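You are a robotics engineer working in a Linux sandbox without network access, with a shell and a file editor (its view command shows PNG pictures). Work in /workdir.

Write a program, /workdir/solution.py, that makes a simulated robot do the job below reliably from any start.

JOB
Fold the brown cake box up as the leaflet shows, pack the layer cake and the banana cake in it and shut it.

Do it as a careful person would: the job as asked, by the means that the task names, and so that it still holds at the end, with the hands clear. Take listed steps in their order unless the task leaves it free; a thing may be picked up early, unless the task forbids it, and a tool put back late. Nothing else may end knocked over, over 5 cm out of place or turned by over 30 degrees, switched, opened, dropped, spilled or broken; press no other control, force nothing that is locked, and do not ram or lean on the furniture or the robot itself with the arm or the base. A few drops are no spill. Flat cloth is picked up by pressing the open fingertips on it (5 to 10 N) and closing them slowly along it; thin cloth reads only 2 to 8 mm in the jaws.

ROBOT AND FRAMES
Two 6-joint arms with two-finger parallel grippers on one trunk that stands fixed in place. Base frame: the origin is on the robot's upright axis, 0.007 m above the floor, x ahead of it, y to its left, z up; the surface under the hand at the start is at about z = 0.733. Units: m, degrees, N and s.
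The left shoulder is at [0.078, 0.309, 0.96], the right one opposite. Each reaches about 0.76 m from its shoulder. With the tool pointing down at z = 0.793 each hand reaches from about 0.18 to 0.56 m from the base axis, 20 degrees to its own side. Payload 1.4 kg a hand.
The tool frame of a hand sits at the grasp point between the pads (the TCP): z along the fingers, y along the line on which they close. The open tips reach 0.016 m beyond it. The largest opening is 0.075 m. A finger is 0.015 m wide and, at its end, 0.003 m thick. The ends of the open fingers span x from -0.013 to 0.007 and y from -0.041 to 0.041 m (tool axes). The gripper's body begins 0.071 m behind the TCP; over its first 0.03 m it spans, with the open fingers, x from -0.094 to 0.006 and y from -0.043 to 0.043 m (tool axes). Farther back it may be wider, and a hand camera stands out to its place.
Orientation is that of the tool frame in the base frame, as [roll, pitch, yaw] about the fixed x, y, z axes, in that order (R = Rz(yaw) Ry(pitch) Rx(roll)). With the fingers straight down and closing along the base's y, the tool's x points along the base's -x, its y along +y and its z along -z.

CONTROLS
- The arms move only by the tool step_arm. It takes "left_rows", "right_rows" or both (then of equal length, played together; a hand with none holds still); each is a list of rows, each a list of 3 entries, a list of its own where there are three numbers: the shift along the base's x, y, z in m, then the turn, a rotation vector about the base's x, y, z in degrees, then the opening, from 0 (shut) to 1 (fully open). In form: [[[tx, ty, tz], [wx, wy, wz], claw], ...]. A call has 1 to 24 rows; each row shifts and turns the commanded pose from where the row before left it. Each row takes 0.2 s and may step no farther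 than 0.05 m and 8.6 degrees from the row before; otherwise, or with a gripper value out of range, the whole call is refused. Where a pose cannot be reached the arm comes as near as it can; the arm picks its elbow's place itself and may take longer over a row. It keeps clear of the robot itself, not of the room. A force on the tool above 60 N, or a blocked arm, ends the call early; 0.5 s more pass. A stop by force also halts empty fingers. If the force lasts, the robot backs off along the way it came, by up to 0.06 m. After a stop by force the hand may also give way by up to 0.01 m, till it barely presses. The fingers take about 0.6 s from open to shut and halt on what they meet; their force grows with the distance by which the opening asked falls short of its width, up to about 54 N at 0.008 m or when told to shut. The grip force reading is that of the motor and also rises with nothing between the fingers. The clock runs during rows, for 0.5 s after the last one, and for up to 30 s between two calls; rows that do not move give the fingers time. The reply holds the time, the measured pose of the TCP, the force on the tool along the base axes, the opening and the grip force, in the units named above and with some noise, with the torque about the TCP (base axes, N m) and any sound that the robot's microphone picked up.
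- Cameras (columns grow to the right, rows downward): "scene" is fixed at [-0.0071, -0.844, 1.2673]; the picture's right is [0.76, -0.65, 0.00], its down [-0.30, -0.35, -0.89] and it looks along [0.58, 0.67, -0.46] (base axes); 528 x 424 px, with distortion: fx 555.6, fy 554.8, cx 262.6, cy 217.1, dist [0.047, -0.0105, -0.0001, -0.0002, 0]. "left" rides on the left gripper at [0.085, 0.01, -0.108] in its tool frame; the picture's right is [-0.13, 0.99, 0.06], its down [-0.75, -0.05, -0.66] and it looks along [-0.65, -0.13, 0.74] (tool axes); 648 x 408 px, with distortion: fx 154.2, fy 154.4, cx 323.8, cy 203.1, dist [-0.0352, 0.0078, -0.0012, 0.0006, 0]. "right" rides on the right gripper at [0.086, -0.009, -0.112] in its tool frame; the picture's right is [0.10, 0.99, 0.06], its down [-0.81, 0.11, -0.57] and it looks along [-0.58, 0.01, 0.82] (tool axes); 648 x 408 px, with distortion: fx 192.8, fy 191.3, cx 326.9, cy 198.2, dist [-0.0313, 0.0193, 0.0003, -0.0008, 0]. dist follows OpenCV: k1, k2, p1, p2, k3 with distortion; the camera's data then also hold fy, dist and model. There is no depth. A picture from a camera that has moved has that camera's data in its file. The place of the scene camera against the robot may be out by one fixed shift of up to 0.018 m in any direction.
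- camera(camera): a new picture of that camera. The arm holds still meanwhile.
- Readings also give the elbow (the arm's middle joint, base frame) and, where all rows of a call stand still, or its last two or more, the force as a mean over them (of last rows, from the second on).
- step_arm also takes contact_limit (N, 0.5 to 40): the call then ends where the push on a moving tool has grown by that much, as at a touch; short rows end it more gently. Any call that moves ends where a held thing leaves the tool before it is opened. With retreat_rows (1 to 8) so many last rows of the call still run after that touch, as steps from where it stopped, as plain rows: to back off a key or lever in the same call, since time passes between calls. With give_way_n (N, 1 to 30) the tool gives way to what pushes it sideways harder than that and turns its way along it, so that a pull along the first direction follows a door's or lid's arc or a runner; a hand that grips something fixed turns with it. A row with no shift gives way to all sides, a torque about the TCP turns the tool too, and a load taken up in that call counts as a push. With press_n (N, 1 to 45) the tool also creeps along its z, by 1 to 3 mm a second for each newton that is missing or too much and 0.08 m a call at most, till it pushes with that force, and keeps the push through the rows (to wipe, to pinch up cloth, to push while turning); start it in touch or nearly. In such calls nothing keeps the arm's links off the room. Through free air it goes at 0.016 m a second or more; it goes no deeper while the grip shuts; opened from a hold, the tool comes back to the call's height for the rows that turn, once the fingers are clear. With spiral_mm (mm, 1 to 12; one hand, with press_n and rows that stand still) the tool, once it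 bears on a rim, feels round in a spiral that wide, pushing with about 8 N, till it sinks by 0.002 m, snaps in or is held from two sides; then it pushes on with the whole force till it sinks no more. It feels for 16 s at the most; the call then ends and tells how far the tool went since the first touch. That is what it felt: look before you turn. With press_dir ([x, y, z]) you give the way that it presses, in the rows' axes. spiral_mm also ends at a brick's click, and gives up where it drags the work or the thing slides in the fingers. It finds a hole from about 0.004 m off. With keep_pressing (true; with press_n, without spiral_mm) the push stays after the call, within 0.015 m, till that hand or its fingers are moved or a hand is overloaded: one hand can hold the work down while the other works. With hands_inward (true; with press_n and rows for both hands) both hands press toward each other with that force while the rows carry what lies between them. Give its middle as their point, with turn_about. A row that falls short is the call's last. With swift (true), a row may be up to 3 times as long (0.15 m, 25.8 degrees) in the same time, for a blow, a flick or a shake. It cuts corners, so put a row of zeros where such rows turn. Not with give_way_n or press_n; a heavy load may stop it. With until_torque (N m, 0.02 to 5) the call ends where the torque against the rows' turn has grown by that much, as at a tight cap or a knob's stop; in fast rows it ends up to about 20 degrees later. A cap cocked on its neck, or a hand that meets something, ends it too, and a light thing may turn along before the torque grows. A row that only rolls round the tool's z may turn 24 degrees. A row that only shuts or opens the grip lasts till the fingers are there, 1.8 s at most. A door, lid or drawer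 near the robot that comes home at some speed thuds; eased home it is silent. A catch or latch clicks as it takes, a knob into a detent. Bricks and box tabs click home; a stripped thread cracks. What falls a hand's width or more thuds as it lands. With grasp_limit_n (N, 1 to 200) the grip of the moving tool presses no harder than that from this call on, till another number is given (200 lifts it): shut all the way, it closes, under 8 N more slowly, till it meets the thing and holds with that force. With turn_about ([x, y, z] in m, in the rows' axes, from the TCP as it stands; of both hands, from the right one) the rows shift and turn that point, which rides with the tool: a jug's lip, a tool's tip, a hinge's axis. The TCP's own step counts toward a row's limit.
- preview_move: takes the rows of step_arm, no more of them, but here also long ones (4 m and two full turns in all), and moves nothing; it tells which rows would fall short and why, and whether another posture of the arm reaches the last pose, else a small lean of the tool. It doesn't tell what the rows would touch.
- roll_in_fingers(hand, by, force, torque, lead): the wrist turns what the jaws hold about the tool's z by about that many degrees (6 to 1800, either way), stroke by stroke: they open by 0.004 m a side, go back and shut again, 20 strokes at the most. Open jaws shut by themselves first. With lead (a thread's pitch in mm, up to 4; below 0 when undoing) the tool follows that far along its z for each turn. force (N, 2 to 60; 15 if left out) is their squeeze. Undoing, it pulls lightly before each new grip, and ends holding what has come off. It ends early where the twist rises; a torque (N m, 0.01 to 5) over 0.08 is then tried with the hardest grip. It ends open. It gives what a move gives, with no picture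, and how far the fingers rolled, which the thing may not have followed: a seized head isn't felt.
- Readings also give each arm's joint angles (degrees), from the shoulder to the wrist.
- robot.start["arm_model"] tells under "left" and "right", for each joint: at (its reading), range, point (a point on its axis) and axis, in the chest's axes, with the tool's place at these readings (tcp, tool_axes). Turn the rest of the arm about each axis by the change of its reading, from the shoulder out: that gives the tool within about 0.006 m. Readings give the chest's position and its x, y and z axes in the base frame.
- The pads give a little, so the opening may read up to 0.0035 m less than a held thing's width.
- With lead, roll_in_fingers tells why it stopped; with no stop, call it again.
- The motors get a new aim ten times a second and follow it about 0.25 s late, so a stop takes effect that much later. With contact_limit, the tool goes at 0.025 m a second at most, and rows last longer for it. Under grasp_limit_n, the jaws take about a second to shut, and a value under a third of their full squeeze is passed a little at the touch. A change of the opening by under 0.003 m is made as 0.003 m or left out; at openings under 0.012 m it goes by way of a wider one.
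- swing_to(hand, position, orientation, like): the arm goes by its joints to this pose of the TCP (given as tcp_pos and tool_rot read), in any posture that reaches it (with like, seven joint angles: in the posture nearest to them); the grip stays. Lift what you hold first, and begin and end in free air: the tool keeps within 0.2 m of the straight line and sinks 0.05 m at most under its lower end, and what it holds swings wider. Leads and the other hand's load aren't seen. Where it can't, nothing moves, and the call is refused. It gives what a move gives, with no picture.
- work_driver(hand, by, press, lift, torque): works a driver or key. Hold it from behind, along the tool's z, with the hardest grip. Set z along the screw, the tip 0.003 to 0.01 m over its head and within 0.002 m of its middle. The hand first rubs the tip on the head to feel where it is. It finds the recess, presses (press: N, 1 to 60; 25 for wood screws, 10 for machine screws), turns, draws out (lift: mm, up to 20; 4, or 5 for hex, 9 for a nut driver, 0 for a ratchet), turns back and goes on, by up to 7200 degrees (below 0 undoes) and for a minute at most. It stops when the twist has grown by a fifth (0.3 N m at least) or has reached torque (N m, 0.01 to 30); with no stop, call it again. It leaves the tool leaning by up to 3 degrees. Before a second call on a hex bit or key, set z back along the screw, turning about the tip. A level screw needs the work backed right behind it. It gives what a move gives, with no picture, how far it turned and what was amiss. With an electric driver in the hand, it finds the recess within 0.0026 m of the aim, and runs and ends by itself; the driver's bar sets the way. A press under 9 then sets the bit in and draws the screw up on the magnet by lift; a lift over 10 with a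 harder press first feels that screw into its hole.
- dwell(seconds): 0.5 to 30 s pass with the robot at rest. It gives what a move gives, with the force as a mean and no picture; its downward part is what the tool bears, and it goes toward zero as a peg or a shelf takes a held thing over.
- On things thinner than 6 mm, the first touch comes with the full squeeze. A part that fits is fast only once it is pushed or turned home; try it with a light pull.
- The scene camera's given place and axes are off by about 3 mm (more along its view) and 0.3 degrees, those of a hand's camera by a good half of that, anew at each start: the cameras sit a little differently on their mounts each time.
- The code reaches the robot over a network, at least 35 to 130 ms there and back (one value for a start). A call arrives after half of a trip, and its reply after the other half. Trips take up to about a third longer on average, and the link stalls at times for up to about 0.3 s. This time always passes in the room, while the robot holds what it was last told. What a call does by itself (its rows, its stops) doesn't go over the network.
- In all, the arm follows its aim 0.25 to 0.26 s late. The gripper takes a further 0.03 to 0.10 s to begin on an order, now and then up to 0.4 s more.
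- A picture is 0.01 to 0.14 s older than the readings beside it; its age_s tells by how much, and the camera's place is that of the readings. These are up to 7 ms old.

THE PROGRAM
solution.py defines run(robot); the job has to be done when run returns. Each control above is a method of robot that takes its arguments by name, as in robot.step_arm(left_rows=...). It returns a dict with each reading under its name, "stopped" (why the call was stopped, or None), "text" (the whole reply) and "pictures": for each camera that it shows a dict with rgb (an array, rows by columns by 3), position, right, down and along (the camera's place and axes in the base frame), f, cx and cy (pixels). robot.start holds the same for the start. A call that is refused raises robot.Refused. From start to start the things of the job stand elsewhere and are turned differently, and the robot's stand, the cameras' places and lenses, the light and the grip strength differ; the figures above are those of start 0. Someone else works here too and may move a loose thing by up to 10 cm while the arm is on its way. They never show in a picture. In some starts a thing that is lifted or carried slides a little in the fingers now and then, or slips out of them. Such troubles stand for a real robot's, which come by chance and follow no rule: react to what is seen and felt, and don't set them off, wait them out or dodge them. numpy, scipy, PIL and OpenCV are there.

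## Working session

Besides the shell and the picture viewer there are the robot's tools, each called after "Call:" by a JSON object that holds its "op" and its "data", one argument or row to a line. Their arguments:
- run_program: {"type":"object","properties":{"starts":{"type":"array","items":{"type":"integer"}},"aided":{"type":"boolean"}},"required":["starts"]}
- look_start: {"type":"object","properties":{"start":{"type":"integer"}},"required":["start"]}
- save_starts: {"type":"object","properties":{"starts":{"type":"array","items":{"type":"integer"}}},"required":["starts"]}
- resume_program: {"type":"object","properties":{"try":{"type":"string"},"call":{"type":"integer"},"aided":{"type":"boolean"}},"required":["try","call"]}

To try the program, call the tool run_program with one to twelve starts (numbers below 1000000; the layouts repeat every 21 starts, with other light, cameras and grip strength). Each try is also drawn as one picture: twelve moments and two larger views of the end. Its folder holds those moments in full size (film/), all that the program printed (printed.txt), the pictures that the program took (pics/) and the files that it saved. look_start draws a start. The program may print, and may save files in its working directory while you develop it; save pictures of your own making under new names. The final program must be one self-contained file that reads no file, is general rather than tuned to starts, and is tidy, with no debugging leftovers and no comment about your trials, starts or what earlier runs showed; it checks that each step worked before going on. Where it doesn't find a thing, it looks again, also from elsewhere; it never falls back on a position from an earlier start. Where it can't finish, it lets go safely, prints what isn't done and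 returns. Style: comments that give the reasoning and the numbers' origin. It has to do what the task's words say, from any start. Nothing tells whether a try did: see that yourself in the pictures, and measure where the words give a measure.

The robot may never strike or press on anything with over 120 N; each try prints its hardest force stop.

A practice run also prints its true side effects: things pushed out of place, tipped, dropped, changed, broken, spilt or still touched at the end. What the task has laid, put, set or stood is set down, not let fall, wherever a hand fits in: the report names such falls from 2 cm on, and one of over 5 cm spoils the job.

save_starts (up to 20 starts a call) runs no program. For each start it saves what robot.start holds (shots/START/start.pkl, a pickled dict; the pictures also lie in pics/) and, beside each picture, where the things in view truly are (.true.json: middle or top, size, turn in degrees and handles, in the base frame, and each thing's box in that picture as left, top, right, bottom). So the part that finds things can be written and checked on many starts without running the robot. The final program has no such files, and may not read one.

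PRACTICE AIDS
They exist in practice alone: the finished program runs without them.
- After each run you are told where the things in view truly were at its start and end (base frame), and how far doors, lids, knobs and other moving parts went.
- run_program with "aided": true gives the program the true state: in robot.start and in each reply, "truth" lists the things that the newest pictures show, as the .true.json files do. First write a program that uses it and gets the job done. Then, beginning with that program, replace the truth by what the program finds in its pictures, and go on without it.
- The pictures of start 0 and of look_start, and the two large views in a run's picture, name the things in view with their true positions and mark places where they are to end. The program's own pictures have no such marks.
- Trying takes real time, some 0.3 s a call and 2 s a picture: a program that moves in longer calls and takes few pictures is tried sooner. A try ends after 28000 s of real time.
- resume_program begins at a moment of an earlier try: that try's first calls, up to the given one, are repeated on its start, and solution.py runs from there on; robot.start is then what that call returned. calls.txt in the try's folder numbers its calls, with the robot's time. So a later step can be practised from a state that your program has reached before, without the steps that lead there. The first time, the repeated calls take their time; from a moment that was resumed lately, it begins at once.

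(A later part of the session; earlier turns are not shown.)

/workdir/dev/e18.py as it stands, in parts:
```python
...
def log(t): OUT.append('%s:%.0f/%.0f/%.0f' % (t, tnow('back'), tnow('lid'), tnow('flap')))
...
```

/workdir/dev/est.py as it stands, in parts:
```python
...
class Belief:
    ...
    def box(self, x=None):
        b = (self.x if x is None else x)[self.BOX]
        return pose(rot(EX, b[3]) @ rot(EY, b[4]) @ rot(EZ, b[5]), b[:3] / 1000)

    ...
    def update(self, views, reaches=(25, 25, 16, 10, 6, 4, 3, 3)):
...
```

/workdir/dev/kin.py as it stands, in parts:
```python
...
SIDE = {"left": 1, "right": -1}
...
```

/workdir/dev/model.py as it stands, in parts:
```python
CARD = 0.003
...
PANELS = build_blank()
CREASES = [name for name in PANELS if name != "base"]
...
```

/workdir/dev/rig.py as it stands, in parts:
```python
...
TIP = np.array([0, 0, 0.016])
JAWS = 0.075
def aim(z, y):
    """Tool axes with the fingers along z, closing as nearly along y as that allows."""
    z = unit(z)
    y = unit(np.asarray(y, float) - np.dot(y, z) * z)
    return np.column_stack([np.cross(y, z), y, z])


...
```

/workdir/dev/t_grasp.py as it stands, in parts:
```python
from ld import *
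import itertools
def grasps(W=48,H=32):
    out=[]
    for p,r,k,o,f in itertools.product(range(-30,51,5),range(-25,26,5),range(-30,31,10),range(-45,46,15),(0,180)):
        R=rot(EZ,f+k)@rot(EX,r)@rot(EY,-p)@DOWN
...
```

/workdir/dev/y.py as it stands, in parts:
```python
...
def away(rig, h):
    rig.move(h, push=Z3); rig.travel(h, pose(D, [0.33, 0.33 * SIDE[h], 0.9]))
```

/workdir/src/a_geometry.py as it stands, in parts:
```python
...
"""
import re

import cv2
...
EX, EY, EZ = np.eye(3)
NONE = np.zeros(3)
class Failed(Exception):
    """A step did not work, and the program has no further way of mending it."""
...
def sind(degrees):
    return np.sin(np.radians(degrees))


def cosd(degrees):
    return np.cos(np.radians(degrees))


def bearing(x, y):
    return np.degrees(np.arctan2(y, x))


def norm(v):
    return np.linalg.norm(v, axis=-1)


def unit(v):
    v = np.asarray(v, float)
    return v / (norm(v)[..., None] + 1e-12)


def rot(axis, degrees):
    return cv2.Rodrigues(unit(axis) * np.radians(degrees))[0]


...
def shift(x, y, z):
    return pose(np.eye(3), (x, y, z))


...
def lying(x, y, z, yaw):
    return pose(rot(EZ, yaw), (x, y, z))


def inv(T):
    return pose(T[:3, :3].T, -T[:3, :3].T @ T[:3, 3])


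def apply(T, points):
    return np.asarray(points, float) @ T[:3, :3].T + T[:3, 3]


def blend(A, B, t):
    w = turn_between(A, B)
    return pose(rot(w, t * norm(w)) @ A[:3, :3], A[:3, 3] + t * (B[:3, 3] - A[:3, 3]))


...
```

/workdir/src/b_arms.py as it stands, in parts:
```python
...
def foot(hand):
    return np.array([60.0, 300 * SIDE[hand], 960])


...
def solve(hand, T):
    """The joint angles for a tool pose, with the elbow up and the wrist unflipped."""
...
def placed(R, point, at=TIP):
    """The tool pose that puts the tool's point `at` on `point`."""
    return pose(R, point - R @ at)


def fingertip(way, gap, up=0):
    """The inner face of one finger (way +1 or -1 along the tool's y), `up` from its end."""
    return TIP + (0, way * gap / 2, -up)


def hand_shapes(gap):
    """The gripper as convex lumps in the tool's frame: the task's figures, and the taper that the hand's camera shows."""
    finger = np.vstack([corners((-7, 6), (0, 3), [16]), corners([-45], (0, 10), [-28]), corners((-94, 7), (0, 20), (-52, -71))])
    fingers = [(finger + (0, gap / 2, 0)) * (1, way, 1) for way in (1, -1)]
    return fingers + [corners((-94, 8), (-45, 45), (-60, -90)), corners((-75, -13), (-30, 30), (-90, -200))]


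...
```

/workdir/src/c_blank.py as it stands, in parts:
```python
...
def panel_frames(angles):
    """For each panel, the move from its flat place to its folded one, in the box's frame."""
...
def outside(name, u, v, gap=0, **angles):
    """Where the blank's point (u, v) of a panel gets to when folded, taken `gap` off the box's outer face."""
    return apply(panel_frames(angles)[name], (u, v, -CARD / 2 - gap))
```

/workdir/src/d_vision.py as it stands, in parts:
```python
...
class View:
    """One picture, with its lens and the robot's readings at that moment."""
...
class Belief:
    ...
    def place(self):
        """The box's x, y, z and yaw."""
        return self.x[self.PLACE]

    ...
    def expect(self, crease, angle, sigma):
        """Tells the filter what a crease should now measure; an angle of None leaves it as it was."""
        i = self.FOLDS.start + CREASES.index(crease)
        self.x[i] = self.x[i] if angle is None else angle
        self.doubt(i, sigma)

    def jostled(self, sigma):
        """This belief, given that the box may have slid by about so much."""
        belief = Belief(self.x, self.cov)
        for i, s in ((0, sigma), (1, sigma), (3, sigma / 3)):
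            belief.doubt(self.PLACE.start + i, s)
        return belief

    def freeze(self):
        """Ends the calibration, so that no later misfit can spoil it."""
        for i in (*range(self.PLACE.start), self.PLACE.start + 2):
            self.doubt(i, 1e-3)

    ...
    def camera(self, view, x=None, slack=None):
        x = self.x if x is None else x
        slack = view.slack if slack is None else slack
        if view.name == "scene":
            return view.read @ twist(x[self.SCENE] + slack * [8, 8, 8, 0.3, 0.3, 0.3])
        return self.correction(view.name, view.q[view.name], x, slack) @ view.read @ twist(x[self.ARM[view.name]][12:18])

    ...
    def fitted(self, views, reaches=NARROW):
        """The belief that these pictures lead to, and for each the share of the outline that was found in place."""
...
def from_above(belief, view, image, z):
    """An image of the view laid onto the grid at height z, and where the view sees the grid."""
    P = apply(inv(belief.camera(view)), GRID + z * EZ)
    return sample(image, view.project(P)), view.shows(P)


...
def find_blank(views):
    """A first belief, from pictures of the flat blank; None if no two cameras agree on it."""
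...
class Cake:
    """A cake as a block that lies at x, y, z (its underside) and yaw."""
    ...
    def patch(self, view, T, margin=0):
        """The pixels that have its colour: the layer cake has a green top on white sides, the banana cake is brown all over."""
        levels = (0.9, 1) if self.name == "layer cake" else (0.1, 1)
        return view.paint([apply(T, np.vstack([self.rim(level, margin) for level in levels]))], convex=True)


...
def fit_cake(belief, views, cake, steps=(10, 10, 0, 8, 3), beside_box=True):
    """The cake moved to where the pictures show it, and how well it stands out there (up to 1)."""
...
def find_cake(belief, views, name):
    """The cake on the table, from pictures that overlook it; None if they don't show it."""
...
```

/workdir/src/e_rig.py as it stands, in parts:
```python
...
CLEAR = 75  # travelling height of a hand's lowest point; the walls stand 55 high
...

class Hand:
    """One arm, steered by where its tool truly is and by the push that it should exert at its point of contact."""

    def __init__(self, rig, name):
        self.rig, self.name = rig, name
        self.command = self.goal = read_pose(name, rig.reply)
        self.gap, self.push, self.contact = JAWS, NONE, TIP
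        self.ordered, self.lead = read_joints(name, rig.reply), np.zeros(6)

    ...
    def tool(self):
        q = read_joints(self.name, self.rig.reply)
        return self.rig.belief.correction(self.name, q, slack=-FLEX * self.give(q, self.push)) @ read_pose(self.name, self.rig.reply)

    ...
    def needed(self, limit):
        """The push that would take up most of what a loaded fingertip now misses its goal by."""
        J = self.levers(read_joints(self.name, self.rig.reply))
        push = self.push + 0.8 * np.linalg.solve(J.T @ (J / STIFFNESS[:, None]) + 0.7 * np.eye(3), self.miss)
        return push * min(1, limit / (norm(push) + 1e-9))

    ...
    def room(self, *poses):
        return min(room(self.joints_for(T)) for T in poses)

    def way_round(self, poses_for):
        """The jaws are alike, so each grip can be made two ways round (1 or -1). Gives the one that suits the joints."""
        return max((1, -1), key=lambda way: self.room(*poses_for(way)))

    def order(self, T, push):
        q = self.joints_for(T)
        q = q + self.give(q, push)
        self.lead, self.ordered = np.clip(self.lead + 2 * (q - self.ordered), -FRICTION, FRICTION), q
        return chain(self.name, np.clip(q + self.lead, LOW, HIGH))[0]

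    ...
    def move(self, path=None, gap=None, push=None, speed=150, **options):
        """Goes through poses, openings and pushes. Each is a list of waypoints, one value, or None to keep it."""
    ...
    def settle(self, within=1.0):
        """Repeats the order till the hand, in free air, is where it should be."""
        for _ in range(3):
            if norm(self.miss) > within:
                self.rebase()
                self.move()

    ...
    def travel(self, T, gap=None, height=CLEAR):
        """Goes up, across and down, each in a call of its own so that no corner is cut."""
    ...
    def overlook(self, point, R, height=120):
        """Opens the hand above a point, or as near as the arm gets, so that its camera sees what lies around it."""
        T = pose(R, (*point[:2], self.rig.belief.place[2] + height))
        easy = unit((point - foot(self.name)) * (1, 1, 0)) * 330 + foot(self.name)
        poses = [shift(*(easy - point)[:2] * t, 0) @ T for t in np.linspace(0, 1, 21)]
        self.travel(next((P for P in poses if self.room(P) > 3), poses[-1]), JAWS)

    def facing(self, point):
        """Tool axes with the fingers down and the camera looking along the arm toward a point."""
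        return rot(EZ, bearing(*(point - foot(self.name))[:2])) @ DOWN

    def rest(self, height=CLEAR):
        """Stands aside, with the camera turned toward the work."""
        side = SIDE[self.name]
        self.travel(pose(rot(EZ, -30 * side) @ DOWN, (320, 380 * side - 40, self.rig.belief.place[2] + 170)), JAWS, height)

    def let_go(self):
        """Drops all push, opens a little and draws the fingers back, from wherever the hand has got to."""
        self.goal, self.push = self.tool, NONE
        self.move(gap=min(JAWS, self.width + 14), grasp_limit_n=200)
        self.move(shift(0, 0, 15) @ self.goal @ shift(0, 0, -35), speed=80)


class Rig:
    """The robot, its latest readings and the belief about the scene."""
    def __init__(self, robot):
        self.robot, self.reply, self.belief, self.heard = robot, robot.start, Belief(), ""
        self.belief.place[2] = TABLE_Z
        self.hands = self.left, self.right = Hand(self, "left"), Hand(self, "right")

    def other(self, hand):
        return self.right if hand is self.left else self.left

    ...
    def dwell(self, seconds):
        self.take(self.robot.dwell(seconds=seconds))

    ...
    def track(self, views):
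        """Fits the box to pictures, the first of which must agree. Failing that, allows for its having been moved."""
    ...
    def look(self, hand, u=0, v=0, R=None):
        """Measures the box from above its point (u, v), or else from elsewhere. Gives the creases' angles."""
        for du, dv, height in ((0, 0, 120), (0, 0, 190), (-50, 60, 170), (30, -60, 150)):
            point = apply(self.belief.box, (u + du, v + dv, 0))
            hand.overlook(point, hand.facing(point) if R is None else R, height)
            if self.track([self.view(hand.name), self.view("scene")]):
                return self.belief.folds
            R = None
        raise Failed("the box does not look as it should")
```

```bash
cd /workdir/src; cat > f_fold.py <<'E'


# ---------------------------------------------------------------- folding

# Fingers that point down reach about 480 from their arm's foot, less than the blank spans. So the box is slid between
# three spots: for the far side, for the front (in reach of both hands), and with the near wing well on the table.
SIDE_SPOT, FRONT_SPOT, LID_SPOT = (405, -150), (410, -20), (458, 0)


def find_box(rig):
    views = [View(name, rig.reply["pictures"][name], rig.reply) for name in ("scene", "right", "left")]
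    for y in (-250, -120, -380, None):
        if belief := find_blank(views):
            rig.belief = belief
            return calibrate(rig)
        if y is None:
            raise Failed("the flat box is not to be seen")
        for hand in rig.hands:
            point = np.array([400, y + 350 * (hand is rig.left), 0.0])
            hand.overlook(point, hand.facing(point), 200)
        views = [rig.view(name) for name in ("scene", "right", "left")]


def calibrate(rig):
    """Each hand pictures the blank in postures that move every joint, until its errors are pinned down."""
    postures = [(0, -10, 0, 150, 60), (75, -5, 25, 90, 40), (50, -25, -25, 120, 50), (0, -30, 0, 110, 20),
                (-75, -5, -25, 90, 40), (-50, -25, 25, 80, 80), (0, 15, 0, 80, 100)]
    for hand in rig.hands:
        hand.goal = hand.tool
    rig.right.rest()
    for hand in rig.hands:
        fits = 0
        for yaw, pitch, roll, height, back in postures:
            point = rig.belief.place[:3] + (0, 90 * SIDE[hand.name], height)
            R = rot(EZ, bearing(*(point - foot(hand.name))[:2]))
            poses = [pose(R @ rot(EY, pitch) @ rot(EX, roll) @ rot(EZ, yaw) @ DOWN, point - d * R[:, 0]) for d in range(back, 400, 10)]
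            hand.move(next((T for T in poses if hand.room(T) > 10), max(poses, key=hand.room)), speed=200)
            view = rig.view(hand.name)
            for belief in (rig.belief, rig.belief.jostled(50)):
                fit, (share,) = belief.fitted([view], WIDE)
                if share > FITS:
                    rig.belief, fits = fit, fits + 1
                    break
        hand.rest()
        if fits < 4:
            raise Failed(f"the {hand.name} hand's camera does not show the box clearly")
    rig.belief.freeze()


class Crease:
    """A hand at a crease that lies on the table, with its jaws closing across it.

    Places are `out` from the crease and `z` above it; `tilt` leans the fingertips outward. The inner finger stands on
    the fixed side and pins the blank, while the outer finger works the panel.
    """

    def __init__(self, hand, name, along, length):
        self.hand, self.rig, self.name, self.length = hand, hand.rig, name, length
        _, at, axis, _ = PANELS[name]
        self.frame = pose(np.column_stack([np.cross(EZ, axis), -axis, EZ]), at + np.abs(axis) * along)
        self.way = hand.way_round(lambda way: [self.pose(tilt, 0, 0, TIP, way) for tilt in (0, 28)])
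        self.span = min(JAWS, length + 22)

    def pose(self, tilt, out, z, at=TIP, way=None):
        R = aim((sind(tilt), 0, -cosd(tilt)), (way or self.way) * EX)
        return self.rig.belief.box @ self.frame @ placed(R, np.array([out, 0, z]), at)

    def inner(self, tilt, out, z, gap):
        return self.pose(tilt, out, z, fingertip(-self.way, gap))

    def outer(self, tilt, out, z, gap, up=0):
        return self.pose(tilt, out, z, fingertip(self.way, gap, up))

    def look(self, out):
        """Low angles show best from beyond the panel's edge, upright ones from inside. The camera is 85 beside the tool."""
        T = self.pose(0, out, 0) @ shift(-45, 0, 0)
        return self.rig.look(self.hand, *apply(inv(self.rig.belief.box), T[:3, 3])[:2], T[:3, :3])

    def straddle(self):
        """Brings the outer finger down beside the panel's edge. The tilt is the card's thickness over the open jaws."""
        self.hand.travel(self.outer(-2.3, self.length + 4, 6, self.span), self.span)
        self.hand.settle()

    def stroke(self, seconds):
        """Lifts a flat panel, which has nothing to grip: the outer finger takes its edge by friction and rocks up."""
        hand, length, span = self.hand, self.length, self.span
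        self.straddle()
        hand.contact = fingertip(-self.way, span - 25)
        hand.move(self.outer(-2.3, length + 4, 0, span), push=[NONE, -25 * EZ])
        hand.contact = fingertip(-self.way, span - 7)
        hand.move(self.inner(-2.3, length + 7 - span, 3, span - 6), 0, grasp_limit_n=10)
        gap = max(hand.width, length)
        hand.move([self.inner(tilt, length - gap, 3, gap) for tilt in np.linspace(5, 28, 5)])
        self.rig.dwell(seconds)
        # The jaws open before the push ends, or the panel would spring the blank away.
        hand.gap = width = max(hand.width, 40)
        out = length - gap
        hand.move([self.inner(28, out, 3, width), self.inner(28, out, 3, width + 5), self.inner(28, out + 4, 5, JAWS), self.inner(28, out + 10, 45, JAWS)],
                  [width + 3, width + 6, JAWS, JAWS], [-20 * EZ, -12 * EZ, NONE, NONE], grasp_limit_n=200)

    def stand_up(self, angle):
        """Levers a lifted panel upright between the closing jaws and bends it on to about 115 degrees."""
        hand, length = self.hand, self.length
        self.straddle()
        hand.move(self.outer(0, length * cosd(angle) + 1, 3, length + 6), length + 6, -6 * EZ)
        up = length * sind(angle) - 3  # where the edge meets the outer finger, and stays
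        angles = np.linspace(angle, 90, 12)
        gaps = list((up * cosd(angles) + CARD) / sind(angles))
        hand.move([self.outer(0, length * cosd(a) + CARD / 2 * sind(a), length * sind(a), gap, up) for a, gap in zip(angles, gaps)],
                  gaps, [(a / 20 - 7) * EZ for a in angles], speed=60)
        hand.move(gap=0)
        out, _, z = apply(inv(self.rig.belief.box @ self.frame) @ hand.tool, TIP)
        arc = [self.pose(tilt, out - z * sind(tilt), z * cosd(tilt)) for tilt in np.linspace(0, 28, 4)]
        hand.move(arc)
        self.rig.dwell(3)
        hand.move(arc[0])
        hand.move(self.inner(0, out, z, 40), 40, NONE)

    def press_over(self, angle, force):
        """Folds a standing panel far over and holds it there: card springs back to about 0.6 of the angle held."""
        hand, pin, lever = self.hand, 43, 21  # the inner finger stands just clear of the panel's edge

        def pinned(tilt, gap):
            return self.inner(tilt, -pin, 3, gap), gap

        def folded(a):
            reach = pin + lever * cosd(a) + CARD / 2 * sind(a), lever * sind(a) - CARD / 2 * (1 + cosd(a))
            return pinned(bearing(*reach), np.hypot(*reach))

        hand.travel(self.inner(0, -pin, 8, JAWS), JAWS)
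        hand.settle()
        hand.contact = fingertip(-self.way, 50)
        hand.move(*pinned(0, JAWS), push=[NONE, -22 * EZ])
        hand.move(*map(list, zip(*[pinned(0, gap) for gap in (68, 61, 54, 47)])))
        hand.contact = fingertip(-self.way, 30)
        path = [pinned(tilt, pin * cosd(tilt) + 2) for tilt in (7, 14, 21)] + [folded(a) for a in np.linspace(120, angle, 5)]
        hand.move(*map(list, zip(*path[:-1])))
        hand.contact = TIP
        hand.move(*path[-1], -force * EZ)
        self.rig.dwell(8)
        hand.move(*map(list, zip(*path[::-1], pinned(0, 60))), -22 * EZ)
        hand.move(push=NONE)


def tries(rig, hand, count, what):
    """Numbers the tries at something, and gives up after the last."""
    yield from range(count)
    raise Failed(what)


def fold_up(rig, name, along, length, least, force=25):
    """Folds a flat panel till it rests at `least` degrees or more, choosing each move by the angle that it has."""
    crease, held = Crease(rig.right, name, along, length), 160
    for _ in tries(rig, rig.right, 12, f"the {name} does not stay up"):
        angle = crease.look(100 if rig.belief.folds[name] < 45 else -80)[name]
        if angle >= least:
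            return
        with attempt(rig.right):
            if angle < 19:
                rig.belief.expect(name, angle + 10, 10)
                crease.stroke(1)
            elif angle < 48:
                rig.belief.expect(name, 60, 20)
                crease.stand_up(angle)
            else:
                held = min(170, held + (1.6 * (least + 3 - angle) if angle > 75 else 0))
                rig.belief.expect(name, 88, 12)
                crease.press_over(held, force)
        for ear in (child for child in CREASES if PANELS[child][0] == name):
            rig.belief.expect(ear, None, 8)  # the table bends the ears back while their side rises


def slide_box(rig, spot):
    """Slides the box square to the robot onto a spot, by its upright near side."""
    hand, target = rig.right, lying(*spot, rig.belief.place[2], 0)
    for _ in tries(rig, hand, 5, "the box does not slide into reach"):
        start = rig.belief.box
        if norm(rig.belief.place[:2] - spot) < 12 and abs(rig.belief.place[3]) < 4:
            return

        def grip(way):
            return placed(aim(-EZ, way * EX), np.array([-HALF_U, -20, 14]))

        G = grip(hand.way_round(lambda way: [start @ grip(way), target @ grip(way)]))
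        with attempt(hand):
            hand.travel(start @ G, 50)
            hand.move(gap=0)
            hand.move([blend(start, target, t) @ shift(0, 0, 3) @ G for t in (0.25, 0.5, 0.75, 1)], speed=80)
            hand.move(push=hand.needed(4))
            hand.move(gap=50, push=NONE)
            rig.belief.place[[0, 1, 3]] = *spot, 0
        rig.look(hand, 0, -40)


def hold(hand, u, v, force):
    """Pins the blank with shut fingers that lean away from the other hand."""
    side = SIDE[hand.name]
    hand.travel(hand.rig.at((0.2, -0.7 * side, -1), side * EX, (u, v, 20)), 0)
    hand.move(shift(0, 0, -15) @ hand.goal, push=[NONE, -force * EZ])


def fold_ear(hand, name):
    """Grips an ear from above and swings it far enough in to spring back square."""
    rig, su, sv = hand.rig, 1 if "far" in name else -1, 1 if "front" in name else -1
    held = 149 if "front" in name else 154  # a front ear past square would be in the inner wall's way

    def grip(angle, way):
        along = np.array([-su * sind(angle), sv * cosd(angle), 0])
        return rig.at(-EZ, way * np.cross(along, EZ), (su * HALF_U, sv * EAR_V, 32) + 47 * along)

    for _ in tries(rig, hand, 3, f"the {name} cannot be gripped"):
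        rig.belief.expect(name, None, 10)
        start = rig.look(hand, 30 * su, 130 * sv)[name] + 15
        way = hand.way_round(lambda way: [grip(angle, way) for angle in (start, 80, held)])
        with attempt(hand):
            hand.travel(grip(start, way), 65)
            hand.move(gap=0)
            if not 1 < hand.width < 7:
                raise Upset
            hand.move([grip(angle, way) for angle in np.linspace(start, held, 18)], push=-3 * EZ)
            rig.dwell(6)
            hand.move([grip(angle, way) for angle in np.linspace(held, 90, 8)], push=NONE)
            hand.move(gap=25)
            return rig.belief.expect(name, 90, 2)


def fold_sides(rig):
    fold_up(rig, "near side", 0, 53.4, 85, force=38)
    slide_box(rig, SIDE_SPOT)
    fold_up(rig, "far side", 0, 53.4, 85, force=38)


def fold_ears(rig):
    rig.right.rest()
    hold(rig.left, 0, 175, 15)
    for name in ("far back ear", "near back ear"):
        fold_ear(rig.right, name)
    rig.right.rest()
    make_room(rig)
    slide_box(rig, FRONT_SPOT)
    hold(rig.right, 0, -200, 15)
    for name in ("far front ear", "near front ear"):
        fold_ear(rig.left, name)


class Front:
    """The left hand at the front wall. `curl` is the sum of the two creases of the narrow top."""

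    def __init__(self, rig):
        self.rig, self.hand = rig, rig.left
        self.top = Crease(rig.left, "top", -10, 58.7)  # the edge between the two tabs

    def pose(self, tilt, v, z, finger):
        return self.rig.at((0, -sind(tilt), -cosd(tilt)), self.top.way * EY, (-5, v, z), finger)

    @staticmethod
    def inner_wall(front, curl, r):
        """The v and z of a point on the inner wall's outer face, r from its crease."""
        return outside("inner", 0, INNER_V + r, front=front, top=curl / 2, inner=curl / 2)[1:]

    def swing_up(self, curl):
        """Slips the fingers under the lifted inner wall and pushes it up; the front wall follows till it meets the ears."""
        hand = self.hand
        hand.travel(self.pose(58, 212, 30, TIP), 0)
        hand.move(self.pose(58, 202, 4, TIP))
        hand.settle()
        hand.move([self.pose(58, v, 1, TIP) for v in (198, 183)], push=-1.5 * EZ, speed=50)
        for front, r, tilt, gap in ((5, 40, 56, 0), (12, 37, 52, 0), (20, 35, 48, 0), (30, 33, 42, 0), (40, 32, 36, 0), (50, 32, 32, 40),
                                    (60, 32, 32, 75), (70, 32, 32, 75), (80, 32, 32, 75), (88, 32, 32, 75), (90, 32, 32, 75)):
            push, hand.contact = hand.needed(14), fingertip(-self.top.way, gap)
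            hand.move(self.pose(tilt, *self.inner_wall(front, curl + (85 - curl) * front / 90, r), hand.contact), gap, push, speed=60)

    def push_up(self):
        """Pushes a front wall that has sprung half open back against the ears, with the outer finger."""
        finger = fingertip(self.top.way, JAWS)
        self.hand.travel(self.pose(45, 150, 24, finger), JAWS, 120)
        self.hand.contact = finger
        for v in (120, 100, 88, 83):
            self.hand.move(self.pose(45, v, 24, finger), push=self.hand.needed(14), speed=60)

    def roll_in(self, curl):
        """The outer finger backs the front wall while the inner one rolls the inner wall down and squeezes its tabs home."""
        hand, back = self.hand, HALF_V + CARD / 2
        for angle, r in ((90, 33), (105, 35), (120, 38), (135, 42), (145, 46), (152, 47), (152, 47)):
            v, z = self.inner_wall(90, max(angle, min(curl, 152)), r)
            reach = back - v, max(0, z - 28)
            push, hand.contact = hand.needed(14), fingertip(self.top.way, np.hypot(*reach))
            hand.move(self.pose(bearing(*reach), back, min(z, 28), hand.contact), np.hypot(*reach), push, speed=40)
        # The tabs rub along the base, so the squeeze has to act at the very bottom, and a push down then seats them.
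        hand.move(self.pose(0, back, 6, fingertip(self.top.way, 26)), 27, hand.needed(14))
        hand.move(self.pose(0, back, 6, fingertip(self.top.way, 14)), 0)
        self.rig.dwell(3)
        hand.move(push=-35 * EZ, grasp_limit_n=20)
        hand.move(push=NONE)
        hand.move(gap=40, grasp_limit_n=200)


def fold_front(rig):
    work, belief = Front(rig), None
    rig.left.rest()
    for _ in tries(rig, rig.left, 10, "the front wall does not lock"):
        folds = work.top.look(90 if rig.belief.folds["front"] < 20 else 0)
        curl = folds["top"] + folds["inner"]
        if folds["front"] > 80 and curl > 160 and "click" in rig.heard:
            break
        rig.heard = ""
        with attempt(rig.left, rig.right):
            if not rig.right.push.any() or norm(apply(inv(rig.belief.box) @ rig.right.tool, TIP)) > 50:
                hold(rig.right, 0, -20, 22)
            if folds["front"] < 20 and curl < 10:
                rig.belief.expect("top", folds["top"] + 4, 6)
                work.top.stroke(4)
                continue
            for name, sigma in (("front", 20), ("top", 12), ("inner", 20)):
                rig.belief.expect(name, 90, sigma)
            work.swing_up(curl) if folds["front"] < 20 else work.push_up()
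            rig.right.move(push=-10 * EZ)
            work.roll_in(curl)
    rig.left.rest()


def fold_wings_and_flap(rig):
    # The wings must lean in a little to pass inside the sides. The flap is left short of square: its spring against
    # the front wall is all that keeps the lid shut.
    fold_up(rig, "far wing", -228, 45.2, 92)
    slide_box(rig, LID_SPOT)
    fold_up(rig, "near wing", -228, 45.2, 92)
    fold_up(rig, "flap", 0, 45.8, 48)
E
python3 - <<'E'
p='/workdir/src/f_fold.py'; s=open(p).read()
import re
s=s.replace('''def tries(rig, hand, count, what):
    """Numbers the tries at something, and gives up after the last."""
    yield from range(count)
    raise Failed(what)


''','')
s=re.sub(r'tries\(rig, [a-z.]+, ','tries(',s).replace("work, belief = Front(rig), None","work = Front(rig)")
open(p,'w').write(s)
p='/workdir/src/e_rig.py'; s=open(p).read()
s=s.replace('''class Hand:''','''def tries(count, what):
    """Numbers the tries at something, and gives up after the last."""
    yield from range(count)
    raise Failed(what)


@contextmanager
def attempt(*hands):
    """Frees the hands if the moves within are upset."""
    try:
        yield
    except Upset:
        for hand in hands:
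            hand.let_go()


class Hand:''')
open(p,'w').write(s)
p='/workdir/src/a_geometry.py'; s=open(p).read()
s=s.replace("import re\n","import itertools\nimport re\nfrom contextlib import contextmanager, suppress\n")
open(p,'w').write(s)
E
cat > g_cakes.py <<'E'


# ---------------------------------------------------------------- handling the cakes

def cake_grips(pitches, rolls=(0,), skews=(0,), offsets=(0,)):
    """Grips across a cake's width, in its frame, the plainest first. Leaning along the cake costs nothing but room;
    leaning across it (roll) holds only while the upper fingertip still meets its side, which is up to 20 degrees."""
    grips = []
    for pitch, roll, skew, offset, turn in itertools.product(pitches, rolls, skews, offsets, (0, 180)):
        G = placed(rot(EZ, turn + skew) @ rot(EX, roll) @ rot(EY, -pitch) @ DOWN, np.array([offset, 0, 11]))
        lowest = apply(G, np.vstack(hand_shapes(62) + [CAMERA_LUMP]))[:, 2].min()
        grips.append((abs(pitch - 3) + 4 * abs(roll) + 3 * abs(skew) + abs(offset), shift(0, 0, max(0, 6 - lowest)) @ G))
    return [G for _, G in sorted(grips, key=lambda grip: grip[0])]


PLAIN_GRIPS = cake_grips(range(-10, 36, 5))  # with these the gripper's body clears the box's walls
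FAR_GRIPS = cake_grips(range(-20, 51, 10), range(-20, 21, 10), (-12, 0, 12), (-30, 0, 30))


def first_grip(hand, grips, *frames, margin=2):
    """The first of the grips that the hand can make at all of these places of a cake, and just above them."""
    return next((G for G in grips if all(room(solve(hand.name, F @ G)) > -9 and hand.room(F @ G, shift(0, 0, 40) @ F @ G) > margin
                                         for F in frames)), None)


def distance_between(a, b):
    return norm(a[:, None] - b).min()


def in_the_way(cake):
    """Whether it lies where the box is to go, or the left hand, which lies almost flat 345 before the box's middle."""
    rim = cake.rim()[:, :2]
    return (rim < np.add(FRONT_SPOT, (115, 345))).all(1).any() or (rim < np.add(LID_SPOT, (120, 110))).all(1).any()


def survey(rig, names):
    """Finds these cakes on the table, looking from more places as needed. Gives the pictures."""
    views = []
    for i, point in enumerate(np.array([(520, 280, 0), (500, 90, 0), (400, -50, 0), (440, 430, 0), (400, 150, 0)], float)):
        rig.left.overlook(point, rig.left.facing(point), 170)
        views.append(rig.view("left"))
        if i > 0:
            found = {name: find_cake(rig.belief, views[-3:], name) for name in names}
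            if all(found.values()):
                rig.cakes.update(found)
                return views
    raise Failed("the " + " and the ".join(name for name in names if not found[name]) + " cannot be found")


def bare_table(rig, views, cake):
    """The grid's cells that some picture shows as even grey, and those that this cake will leave free."""
    bare = np.zeros(GRID.shape[:2], bool)
    for view in views:
        light = np.log(view.rgb.sum(-1) + 24)
        uneven = cv2.morphologyEx(light, cv2.MORPH_GRADIENT, np.ones((3, 3))) > 0.12
        free = np.float32((norm(view.hue) < 0.12) & ~uneven) + cake.patch(view, inv(rig.belief.camera(view)), 25)
        bare |= np.multiply(*from_above(rig.belief, view, free, cake.numbers[2])) > 0.5
    return bare


def parking(rig, cake, bare):
    """A grip and a place for the cake: out of the way, on bare table, and easy to take it from."""
    hand, z, percent = rig.left, cake.numbers[2], cake.numbers[4]
    frames = rig.belief.frames(rig.belief.x)
    others = np.vstack([other.rim(0) for other in rig.cakes.values() if other.name != cake.name]
                       + [apply(frames[name], RIMS[name]) for name in PANELS])
    spots = []
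    for x, y, turn in itertools.product(range(460, 641, 15), range(100, 421, 15), (0, -20, 20)):
        spot = Cake(cake.name, x, y, z, bearing(*(x, y) - foot(hand.name)[:2]) + turn, percent + 12)
        if not in_the_way(spot) and (gap := distance_between(spot.rim(0), others)) > 25:
            cells = np.int32(np.round((np.vstack([spot.rim(0, m) for m in range(-20, 16, 5)])[:, :2] - GRID[0, 0, :2]) / CELL))
            # Low y keeps off the table's end, and leaves room beside it for the other cake.
            spots.append((3000 * (1 - bare[tuple(cells.T)].mean()) + y + abs(turn) - 3 * min(gap, 45), spot.frame))
    spots = [F for _, F in sorted(spots, key=lambda spot: spot[0]) if first_grip(hand, PLAIN_GRIPS[-6:-2], F, margin=5) is not None]
    grips = [G for G in FAR_GRIPS if first_grip(hand, [G], cake.frame, margin=0) is not None][:20]
    for F, turn in itertools.product(spots, (0, 180)):
        if (G := first_grip(hand, grips, F @ pose(rot(EZ, turn)))) is not None:
            return G, F @ pose(rot(EZ, turn))
    raise Failed(f"the {cake.name} " + ("cannot be put out of the way" if grips else "is out of reach"))


def carry_cake(rig, cake, grip, target, height):
    """Takes a cake and sets it down on a target. It goes low but for the last stretch, so that a slip does no harm."""
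    hand, opening = rig.left, min(JAWS, cake.size[1] + 20)
    hand.travel(shift(0, 0, 36) @ cake.frame @ grip, JAWS)
    seen, quality = fit_cake(rig.belief, [rig.view(hand.name)], cake, (4, 4, 0, 3, 0), not in_box(rig, cake))
    if quality < 0.5 or norm((seen.numbers - cake.numbers)[[0, 1, 3]]) > 15:
        raise Upset
    hand.move(shift(0, 0, 36) @ seen.frame @ grip, opening)
    hand.settle(2)
    hand.move(seen.frame @ grip, speed=60)
    hand.move(gap=0, grasp_limit_n=3)  # the touch passes the limit a little, and cake dents at 7 N
    rig.dwell(0.5)
    if not -8 < hand.width - cake.size[1] < 12:
        raise Upset
    hand.move(shift(0, 0, 12) @ hand.goal, speed=60)
    hand.travel(shift(0, 0, height) @ target @ grip, height=height + 8)
    hand.settle(2)
    if hand.width < cake.size[1] - 10:
        raise Upset
    hand.move(shift(0, 0, -4) @ target @ grip, speed=50)  # 4 too deep is a push of under 2 N
    hand.move(gap=hand.width + 12, grasp_limit_n=200)
    hand.move(shift(0, 0, 60) @ hand.goal, speed=80)
    rig.cakes[cake.name] = Cake(cake.name, *target[:3, 3], bearing(*target[:2, 0]), cake.numbers[4])


def put_aside(rig, cake, views):
    grip, target = parking(rig, cake, bare_table(rig, views, cake))
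    way = np.linspace(cake.frame[:3, 3], target[:3, 3], 20)
    free = all(distance_between(way, other.rim(0)) > 80 for other in rig.cakes.values() if other.name != cake.name)
    with attempt(rig.left):
        carry_cake(rig, cake, grip, target, 12 if free else 44)


def make_room(rig):
    """Moves the cakes that lie in the way of the folding, or too far off for a plain grip."""
    for _ in tries(7, "the cakes do not stay out of the way"):
        views = survey(rig, CAKES)
        due = [cake for cake in rig.cakes.values() if in_the_way(cake) or first_grip(rig.left, PLAIN_GRIPS, cake.frame) is None]
        if not due:
            return rig.left.rest()
        put_aside(rig, max(due, key=lambda cake: cake.numbers[0]), views)


def in_box(rig, cake):
    return (np.abs(apply(inv(rig.belief.box), cake.frame[:3, 3])[:2]) < (HALF_U, HALF_V)).all()


def pack(rig, name, v):
    """Lays a cake across the box at v, and sees that it lies clear of where the wings and the flap go in."""
    hand = rig.left
    for _ in tries(6, f"the {name} does not get into the box"):
        rig.look(hand, 0, 30)
        target = rig.belief.box @ shift(0, v, CARD / 2)
        meant = Cake(name, *target[:3, 3], rig.belief.place[3], rig.cakes[name].numbers[4])
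        cake, quality = fit_cake(rig.belief, rig.views[:1], meant, (10, 10, 0, 8, 0), False)
        if quality > 0.4 and in_box(rig, cake):
            if (np.abs(apply(inv(target), cake.rim())[:, :2]) < (78, 34)).all():
                rig.cakes[name] = cake
                return
        else:
            views, cake = survey(rig, [name]), rig.cakes[name]
        plans = ((G, T) for G in PLAIN_GRIPS for T in (target, target @ pose(rot(EZ, 180))) if first_grip(hand, [G], cake.frame, T) is not None)
        if plan := next(plans, None):
            with attempt(hand):
                carry_cake(rig, cake, *plan, 12 if in_box(rig, cake) else 70)
        elif not in_box(rig, cake):
            put_aside(rig, cake, views)
E
cat > h_lid.py <<'E'


# ---------------------------------------------------------------- the lid

def hold_front(rig):
    """The left hand holds the front wall lightly, or the box would tip or slide when its lid is pushed."""
    def grip(way):
        return rig.at((0.35, 0, -1), way * EY, (-25, 78, 32))

    way = rig.left.way_round(lambda way: [grip(way)])
    rig.left.travel(grip(way), 30)
    rig.left.settle(2)
    rig.left.move(gap=7)
    return way


def from_behind(rig, tilt, point):
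    """The right hand's pose with its shut fingers on a point, leaning back by `tilt`."""
    return rig.at((0.3, sind(tilt), -cosd(tilt)), EY, point)


def on_lid(rig, back, lid, r, gap=0):
    """The right hand's pose on the lid's outer face, r from its hinge."""
    return from_behind(rig, np.interp(back, (60, 90), (58, 50)), outside("lid", -10, LID_V - r, 1.5 + gap, back=back, lid=lid))


def push_lid(rig, stations):
    """Leads the lid through stations of (back wall's angle, lid's angle, fingertip's distance from the hinge)."""
    for a, b in zip(stations, stations[1:]):
        rig.right.move([on_lid(rig, *between) for between in np.linspace(a, b, 3)[1:]], push=rig.right.needed(6), speed=100)
        if norm(rig.right.miss) > 25:
            raise Upset


def lift_by_flap(rig, flap):
    """Lifts the lid by its flap as far as the two arms leave room; it springs back to a gap that takes a finger."""
    hand = rig.right

    def grip(way, back, lid, flap):
        frame = rig.belief.box @ panel_frames(dict(back=back, lid=lid, flap=flap))["flap"]
        return frame @ placed(aim((0.35, 1, 0), way * EZ), np.array([0, FLAP_V - 22, 0]))

    stations = [(0, 0, flap), (0, 0, 100), (7, 5, 100), (12, 10, 100), (18, 17, 100), (25, 21, 100)]
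    way = hand.way_round(lambda way: [grip(way, *station) for station in stations])
    hand.travel(grip(way, *stations[0]), 40)
    hand.move(gap=0)
    hand.move([grip(way, *station) for station in stations], speed=100)
    rig.dwell(4)
    hand.move(grip(way, 12, 5, 75))
    hand.move(gap=50)
    hand.move(hand.goal @ shift(0, 0, -30))


# The back wall and the lid give alike at first; then the wall stands against the ears and the lid alone turns.
RISING = [(14, 11, 135), (25, 18, 135), (42, 15, 135), (60, 12, 135), (80, 12, 135), (90, 20, 135)]


def stand_back_wall(rig, back, lid):
    """Gets the right hand's fingers under the lid and pushes it up till the back wall stands."""
    hand = rig.right
    if back + lid < 20:
        hand.travel(from_behind(rig, 58, (-10, FLAP_V - 48, 25)), 0, 120)
        hand.move(from_behind(rig, 58, (-10, FLAP_V - 23, 6)))
        hand.settle(2)
        hand.move(from_behind(rig, 58, (-10, FLAP_V + 15, 6)), speed=80)
    else:
        hand.travel(shift(*-70 * rig.belief.box[:3, 1]) @ on_lid(rig, back, lid, 135), 0, 240)
        hand.move(on_lid(rig, back, lid, 135, 2), speed=100)
    push_lid(rig, [(back, lid, 135)] + [station for station in RISING[:-1] if station[0] > back + 5] + [(90, max(lid, 20), 135)])
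    rig.dwell(4)


def raise_lid(rig):
    for _ in tries(5, "the lid does not come up"):
        folds = rig.belief.folds
        if folds["back"] > 30:
            return
        with attempt(rig.right, rig.left):
            if rig.left.gap > 10:
                hold_front(rig)
            if outside("lid", 0, FLAP_V, **folds)[2] < 12:
                rig.belief.expect("back", 6, 5)
                rig.belief.expect("flap", None, 5)
                lift_by_flap(rig, folds["flap"])
                rig.look(rig.right, 0, -280)
                continue
            rig.belief.expect("back", 50, 20)
            rig.belief.expect("lid", 4, 5)
            stand_back_wall(rig, folds["back"], folds["lid"])
            rig.right.move([on_lid(rig, back, 5, 135) for back in (75, 60, 45)], push=NONE, speed=100)
            rig.right.move(shift(*-90 * rig.belief.box[:3, 1]) @ rig.right.goal)
            rig.left.move(gap=30)
        rig.look(rig.left, 0, 40)


def tuck_flap(rig, way, flap):
    """The left hand forks over the lid's corner, bends the flap in past square and leads it down behind the front wall."""
    left, right = rig.hands

    def fork(lid, flap, back_off=0):
        a, b = outside("lid", 10, FLAP_V + 42, 5, back=90, lid=lid), outside("flap", 10, FLAP_V - 30, back=90, lid=lid, flap=flap)
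        return rig.at(np.cross(unit(b - a), EX) + 0.2 * EX, way * (b - a), (a + b) / 2) @ shift(0, 0, -back_off), norm(b - a)

    left.move(before_front(rig, way, 140, 50))
    left.move(before_front(rig, way, 140, 130))
    left.move(*fork(58, flap, 25))
    left.settle(3)
    left.move(fork(58, flap)[0], speed=50)
    # The left hand now pushes the box backward, so the right one leaves the lid and backs the box instead.
    right.move([on_lid(rig, 90, 60, 70, 30), on_lid(rig, 90, 60, -20, 35), from_behind(rig, 50, (10, -110, 40))], push=NONE)
    right.move(from_behind(rig, 50, (10, -84, 40)), speed=50)
    for station in ((57, 80), (56, 95), (55, 110), (55, 118), (55, 118), (62, 116), (68, 114), (73, 112), (77, 108), (80, 104)):
        T, gap = fork(*station)
        right.move(push=right.needed(8))
        left.contact = fingertip(way, gap)
        left.move(T, gap, left.needed(8), speed=50)
    right.move(push=NONE)
    left.move(fork(79, 100, 30)[0], JAWS, NONE, speed=50)


def before_front(rig, way, v, z):
    return rig.at((0.2, -1, -0.7), way * EY, (-10, v, z))


def press_home(rig, way):
    def on_top(lid, gap=0):
        return rig.at((0.2, -sind(20), -cosd(20)), way * EY, outside("lid", 0, FLAP_V + 30, gap, back=90, lid=lid))

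    hand = rig.left
    hand.contact = TIP
    hand.move(on_top(78, 55), 0)
    hand.move(on_top(78))
    for lid in (86, 90, 90, 91):
        hand.move(on_top(lid), push=hand.needed(6), speed=50)
    rig.dwell(6)
    hand.move(on_top(90, 110), push=NONE)


def shut(rig):
    left, right = rig.hands
    for _ in tries(4, "the lid does not stay shut"):
        folds = rig.look(left, 0, 40 if rig.belief.folds["lid"] < 30 else 170)
        if folds["back"] + folds["lid"] > 176:
            return
        for name, sigma in (("back", 8), ("lid", 20), ("flap", 20)):
            rig.belief.expect(name, 90, sigma)
        with attempt(left, right):
            if folds["lid"] < 30:
                way = hold_front(rig)
                stand_back_wall(rig, folds["back"], folds["lid"])
                left.move(gap=30)
                left.move(shift(0, 0, 35) @ left.goal)
                left.move([shift(*50 * rig.belief.box[:3, 1]) @ left.goal, before_front(rig, way, 120, 45)])
            else:
                left.travel(before_front(rig, way, 150, 45), 30)
            left.move(before_front(rig, way, 85, 42), speed=60)
            if folds["lid"] >= 30:
                stand_back_wall(rig, folds["back"], folds["lid"])
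            push_lid(rig, [(90, max(folds["lid"], lid), r) for lid, r in ((20, 135), (33, 110), (48, 85), (60, 85))])
            tuck_flap(rig, way, folds["flap"])
            press_home(rig, way)
            right.move(from_behind(rig, 50, (10, -200, 60)))
E
cat > i_run.py <<'E'


# ---------------------------------------------------------------- the job

# The folds follow the leaflet's order. The cakes lie side by side with a finger's room between them and the walls.
STEPS = [
    ("find the box", find_box),
    ("make room for folding", make_room),
    ("fold up the sides", fold_sides),
    ("fold in the ears", fold_ears),
    ("roll and lock the front wall", fold_front),
    ("fold the wings and the flap", fold_wings_and_flap),
    ("raise the back wall and the lid", raise_lid),
    ("pack the layer cake", lambda rig: pack(rig, "layer cake", -36)),
    ("pack the banana cake", lambda rig: pack(rig, "banana cake", 24)),
    ("shut the box", shut),
]


def run(robot):
    rig, left_to_do = Rig(robot), list(STEPS)
    try:
        while left_to_do:
            left_to_do[0][1](rig)
            left_to_do.pop(0)
        print("The box is folded, packed and shut.")
    except (Failed, robot.Refused) as why:
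        print(f"Stopped, because {why}. Not done:", ", ".join(name for name, _ in left_to_do))
        for hand in rig.hands:
            with suppress(Failed, robot.Refused):
                hand.let_go()
    for hand in rig.hands:
        with suppress(Failed, robot.Refused):
            hand.rest(240 if left_to_do else CLEAR)
E
python3 - <<'E'
p='/workdir/src/e_rig.py'; s=open(p).read()
s=s.replace('''        self.belief.place[2] = TABLE_Z
''','''        self.belief.place[2] = TABLE_Z
        self.cakes, self.views = {}, []
''').replace('''            if self.track([self.view(hand.name), self.view("scene")]):''','''            self.views = [self.view(hand.name), self.view("scene")]
            if self.track(self.views):''')
open(p,'w').write(s)
E
```

```text
(no output)
```

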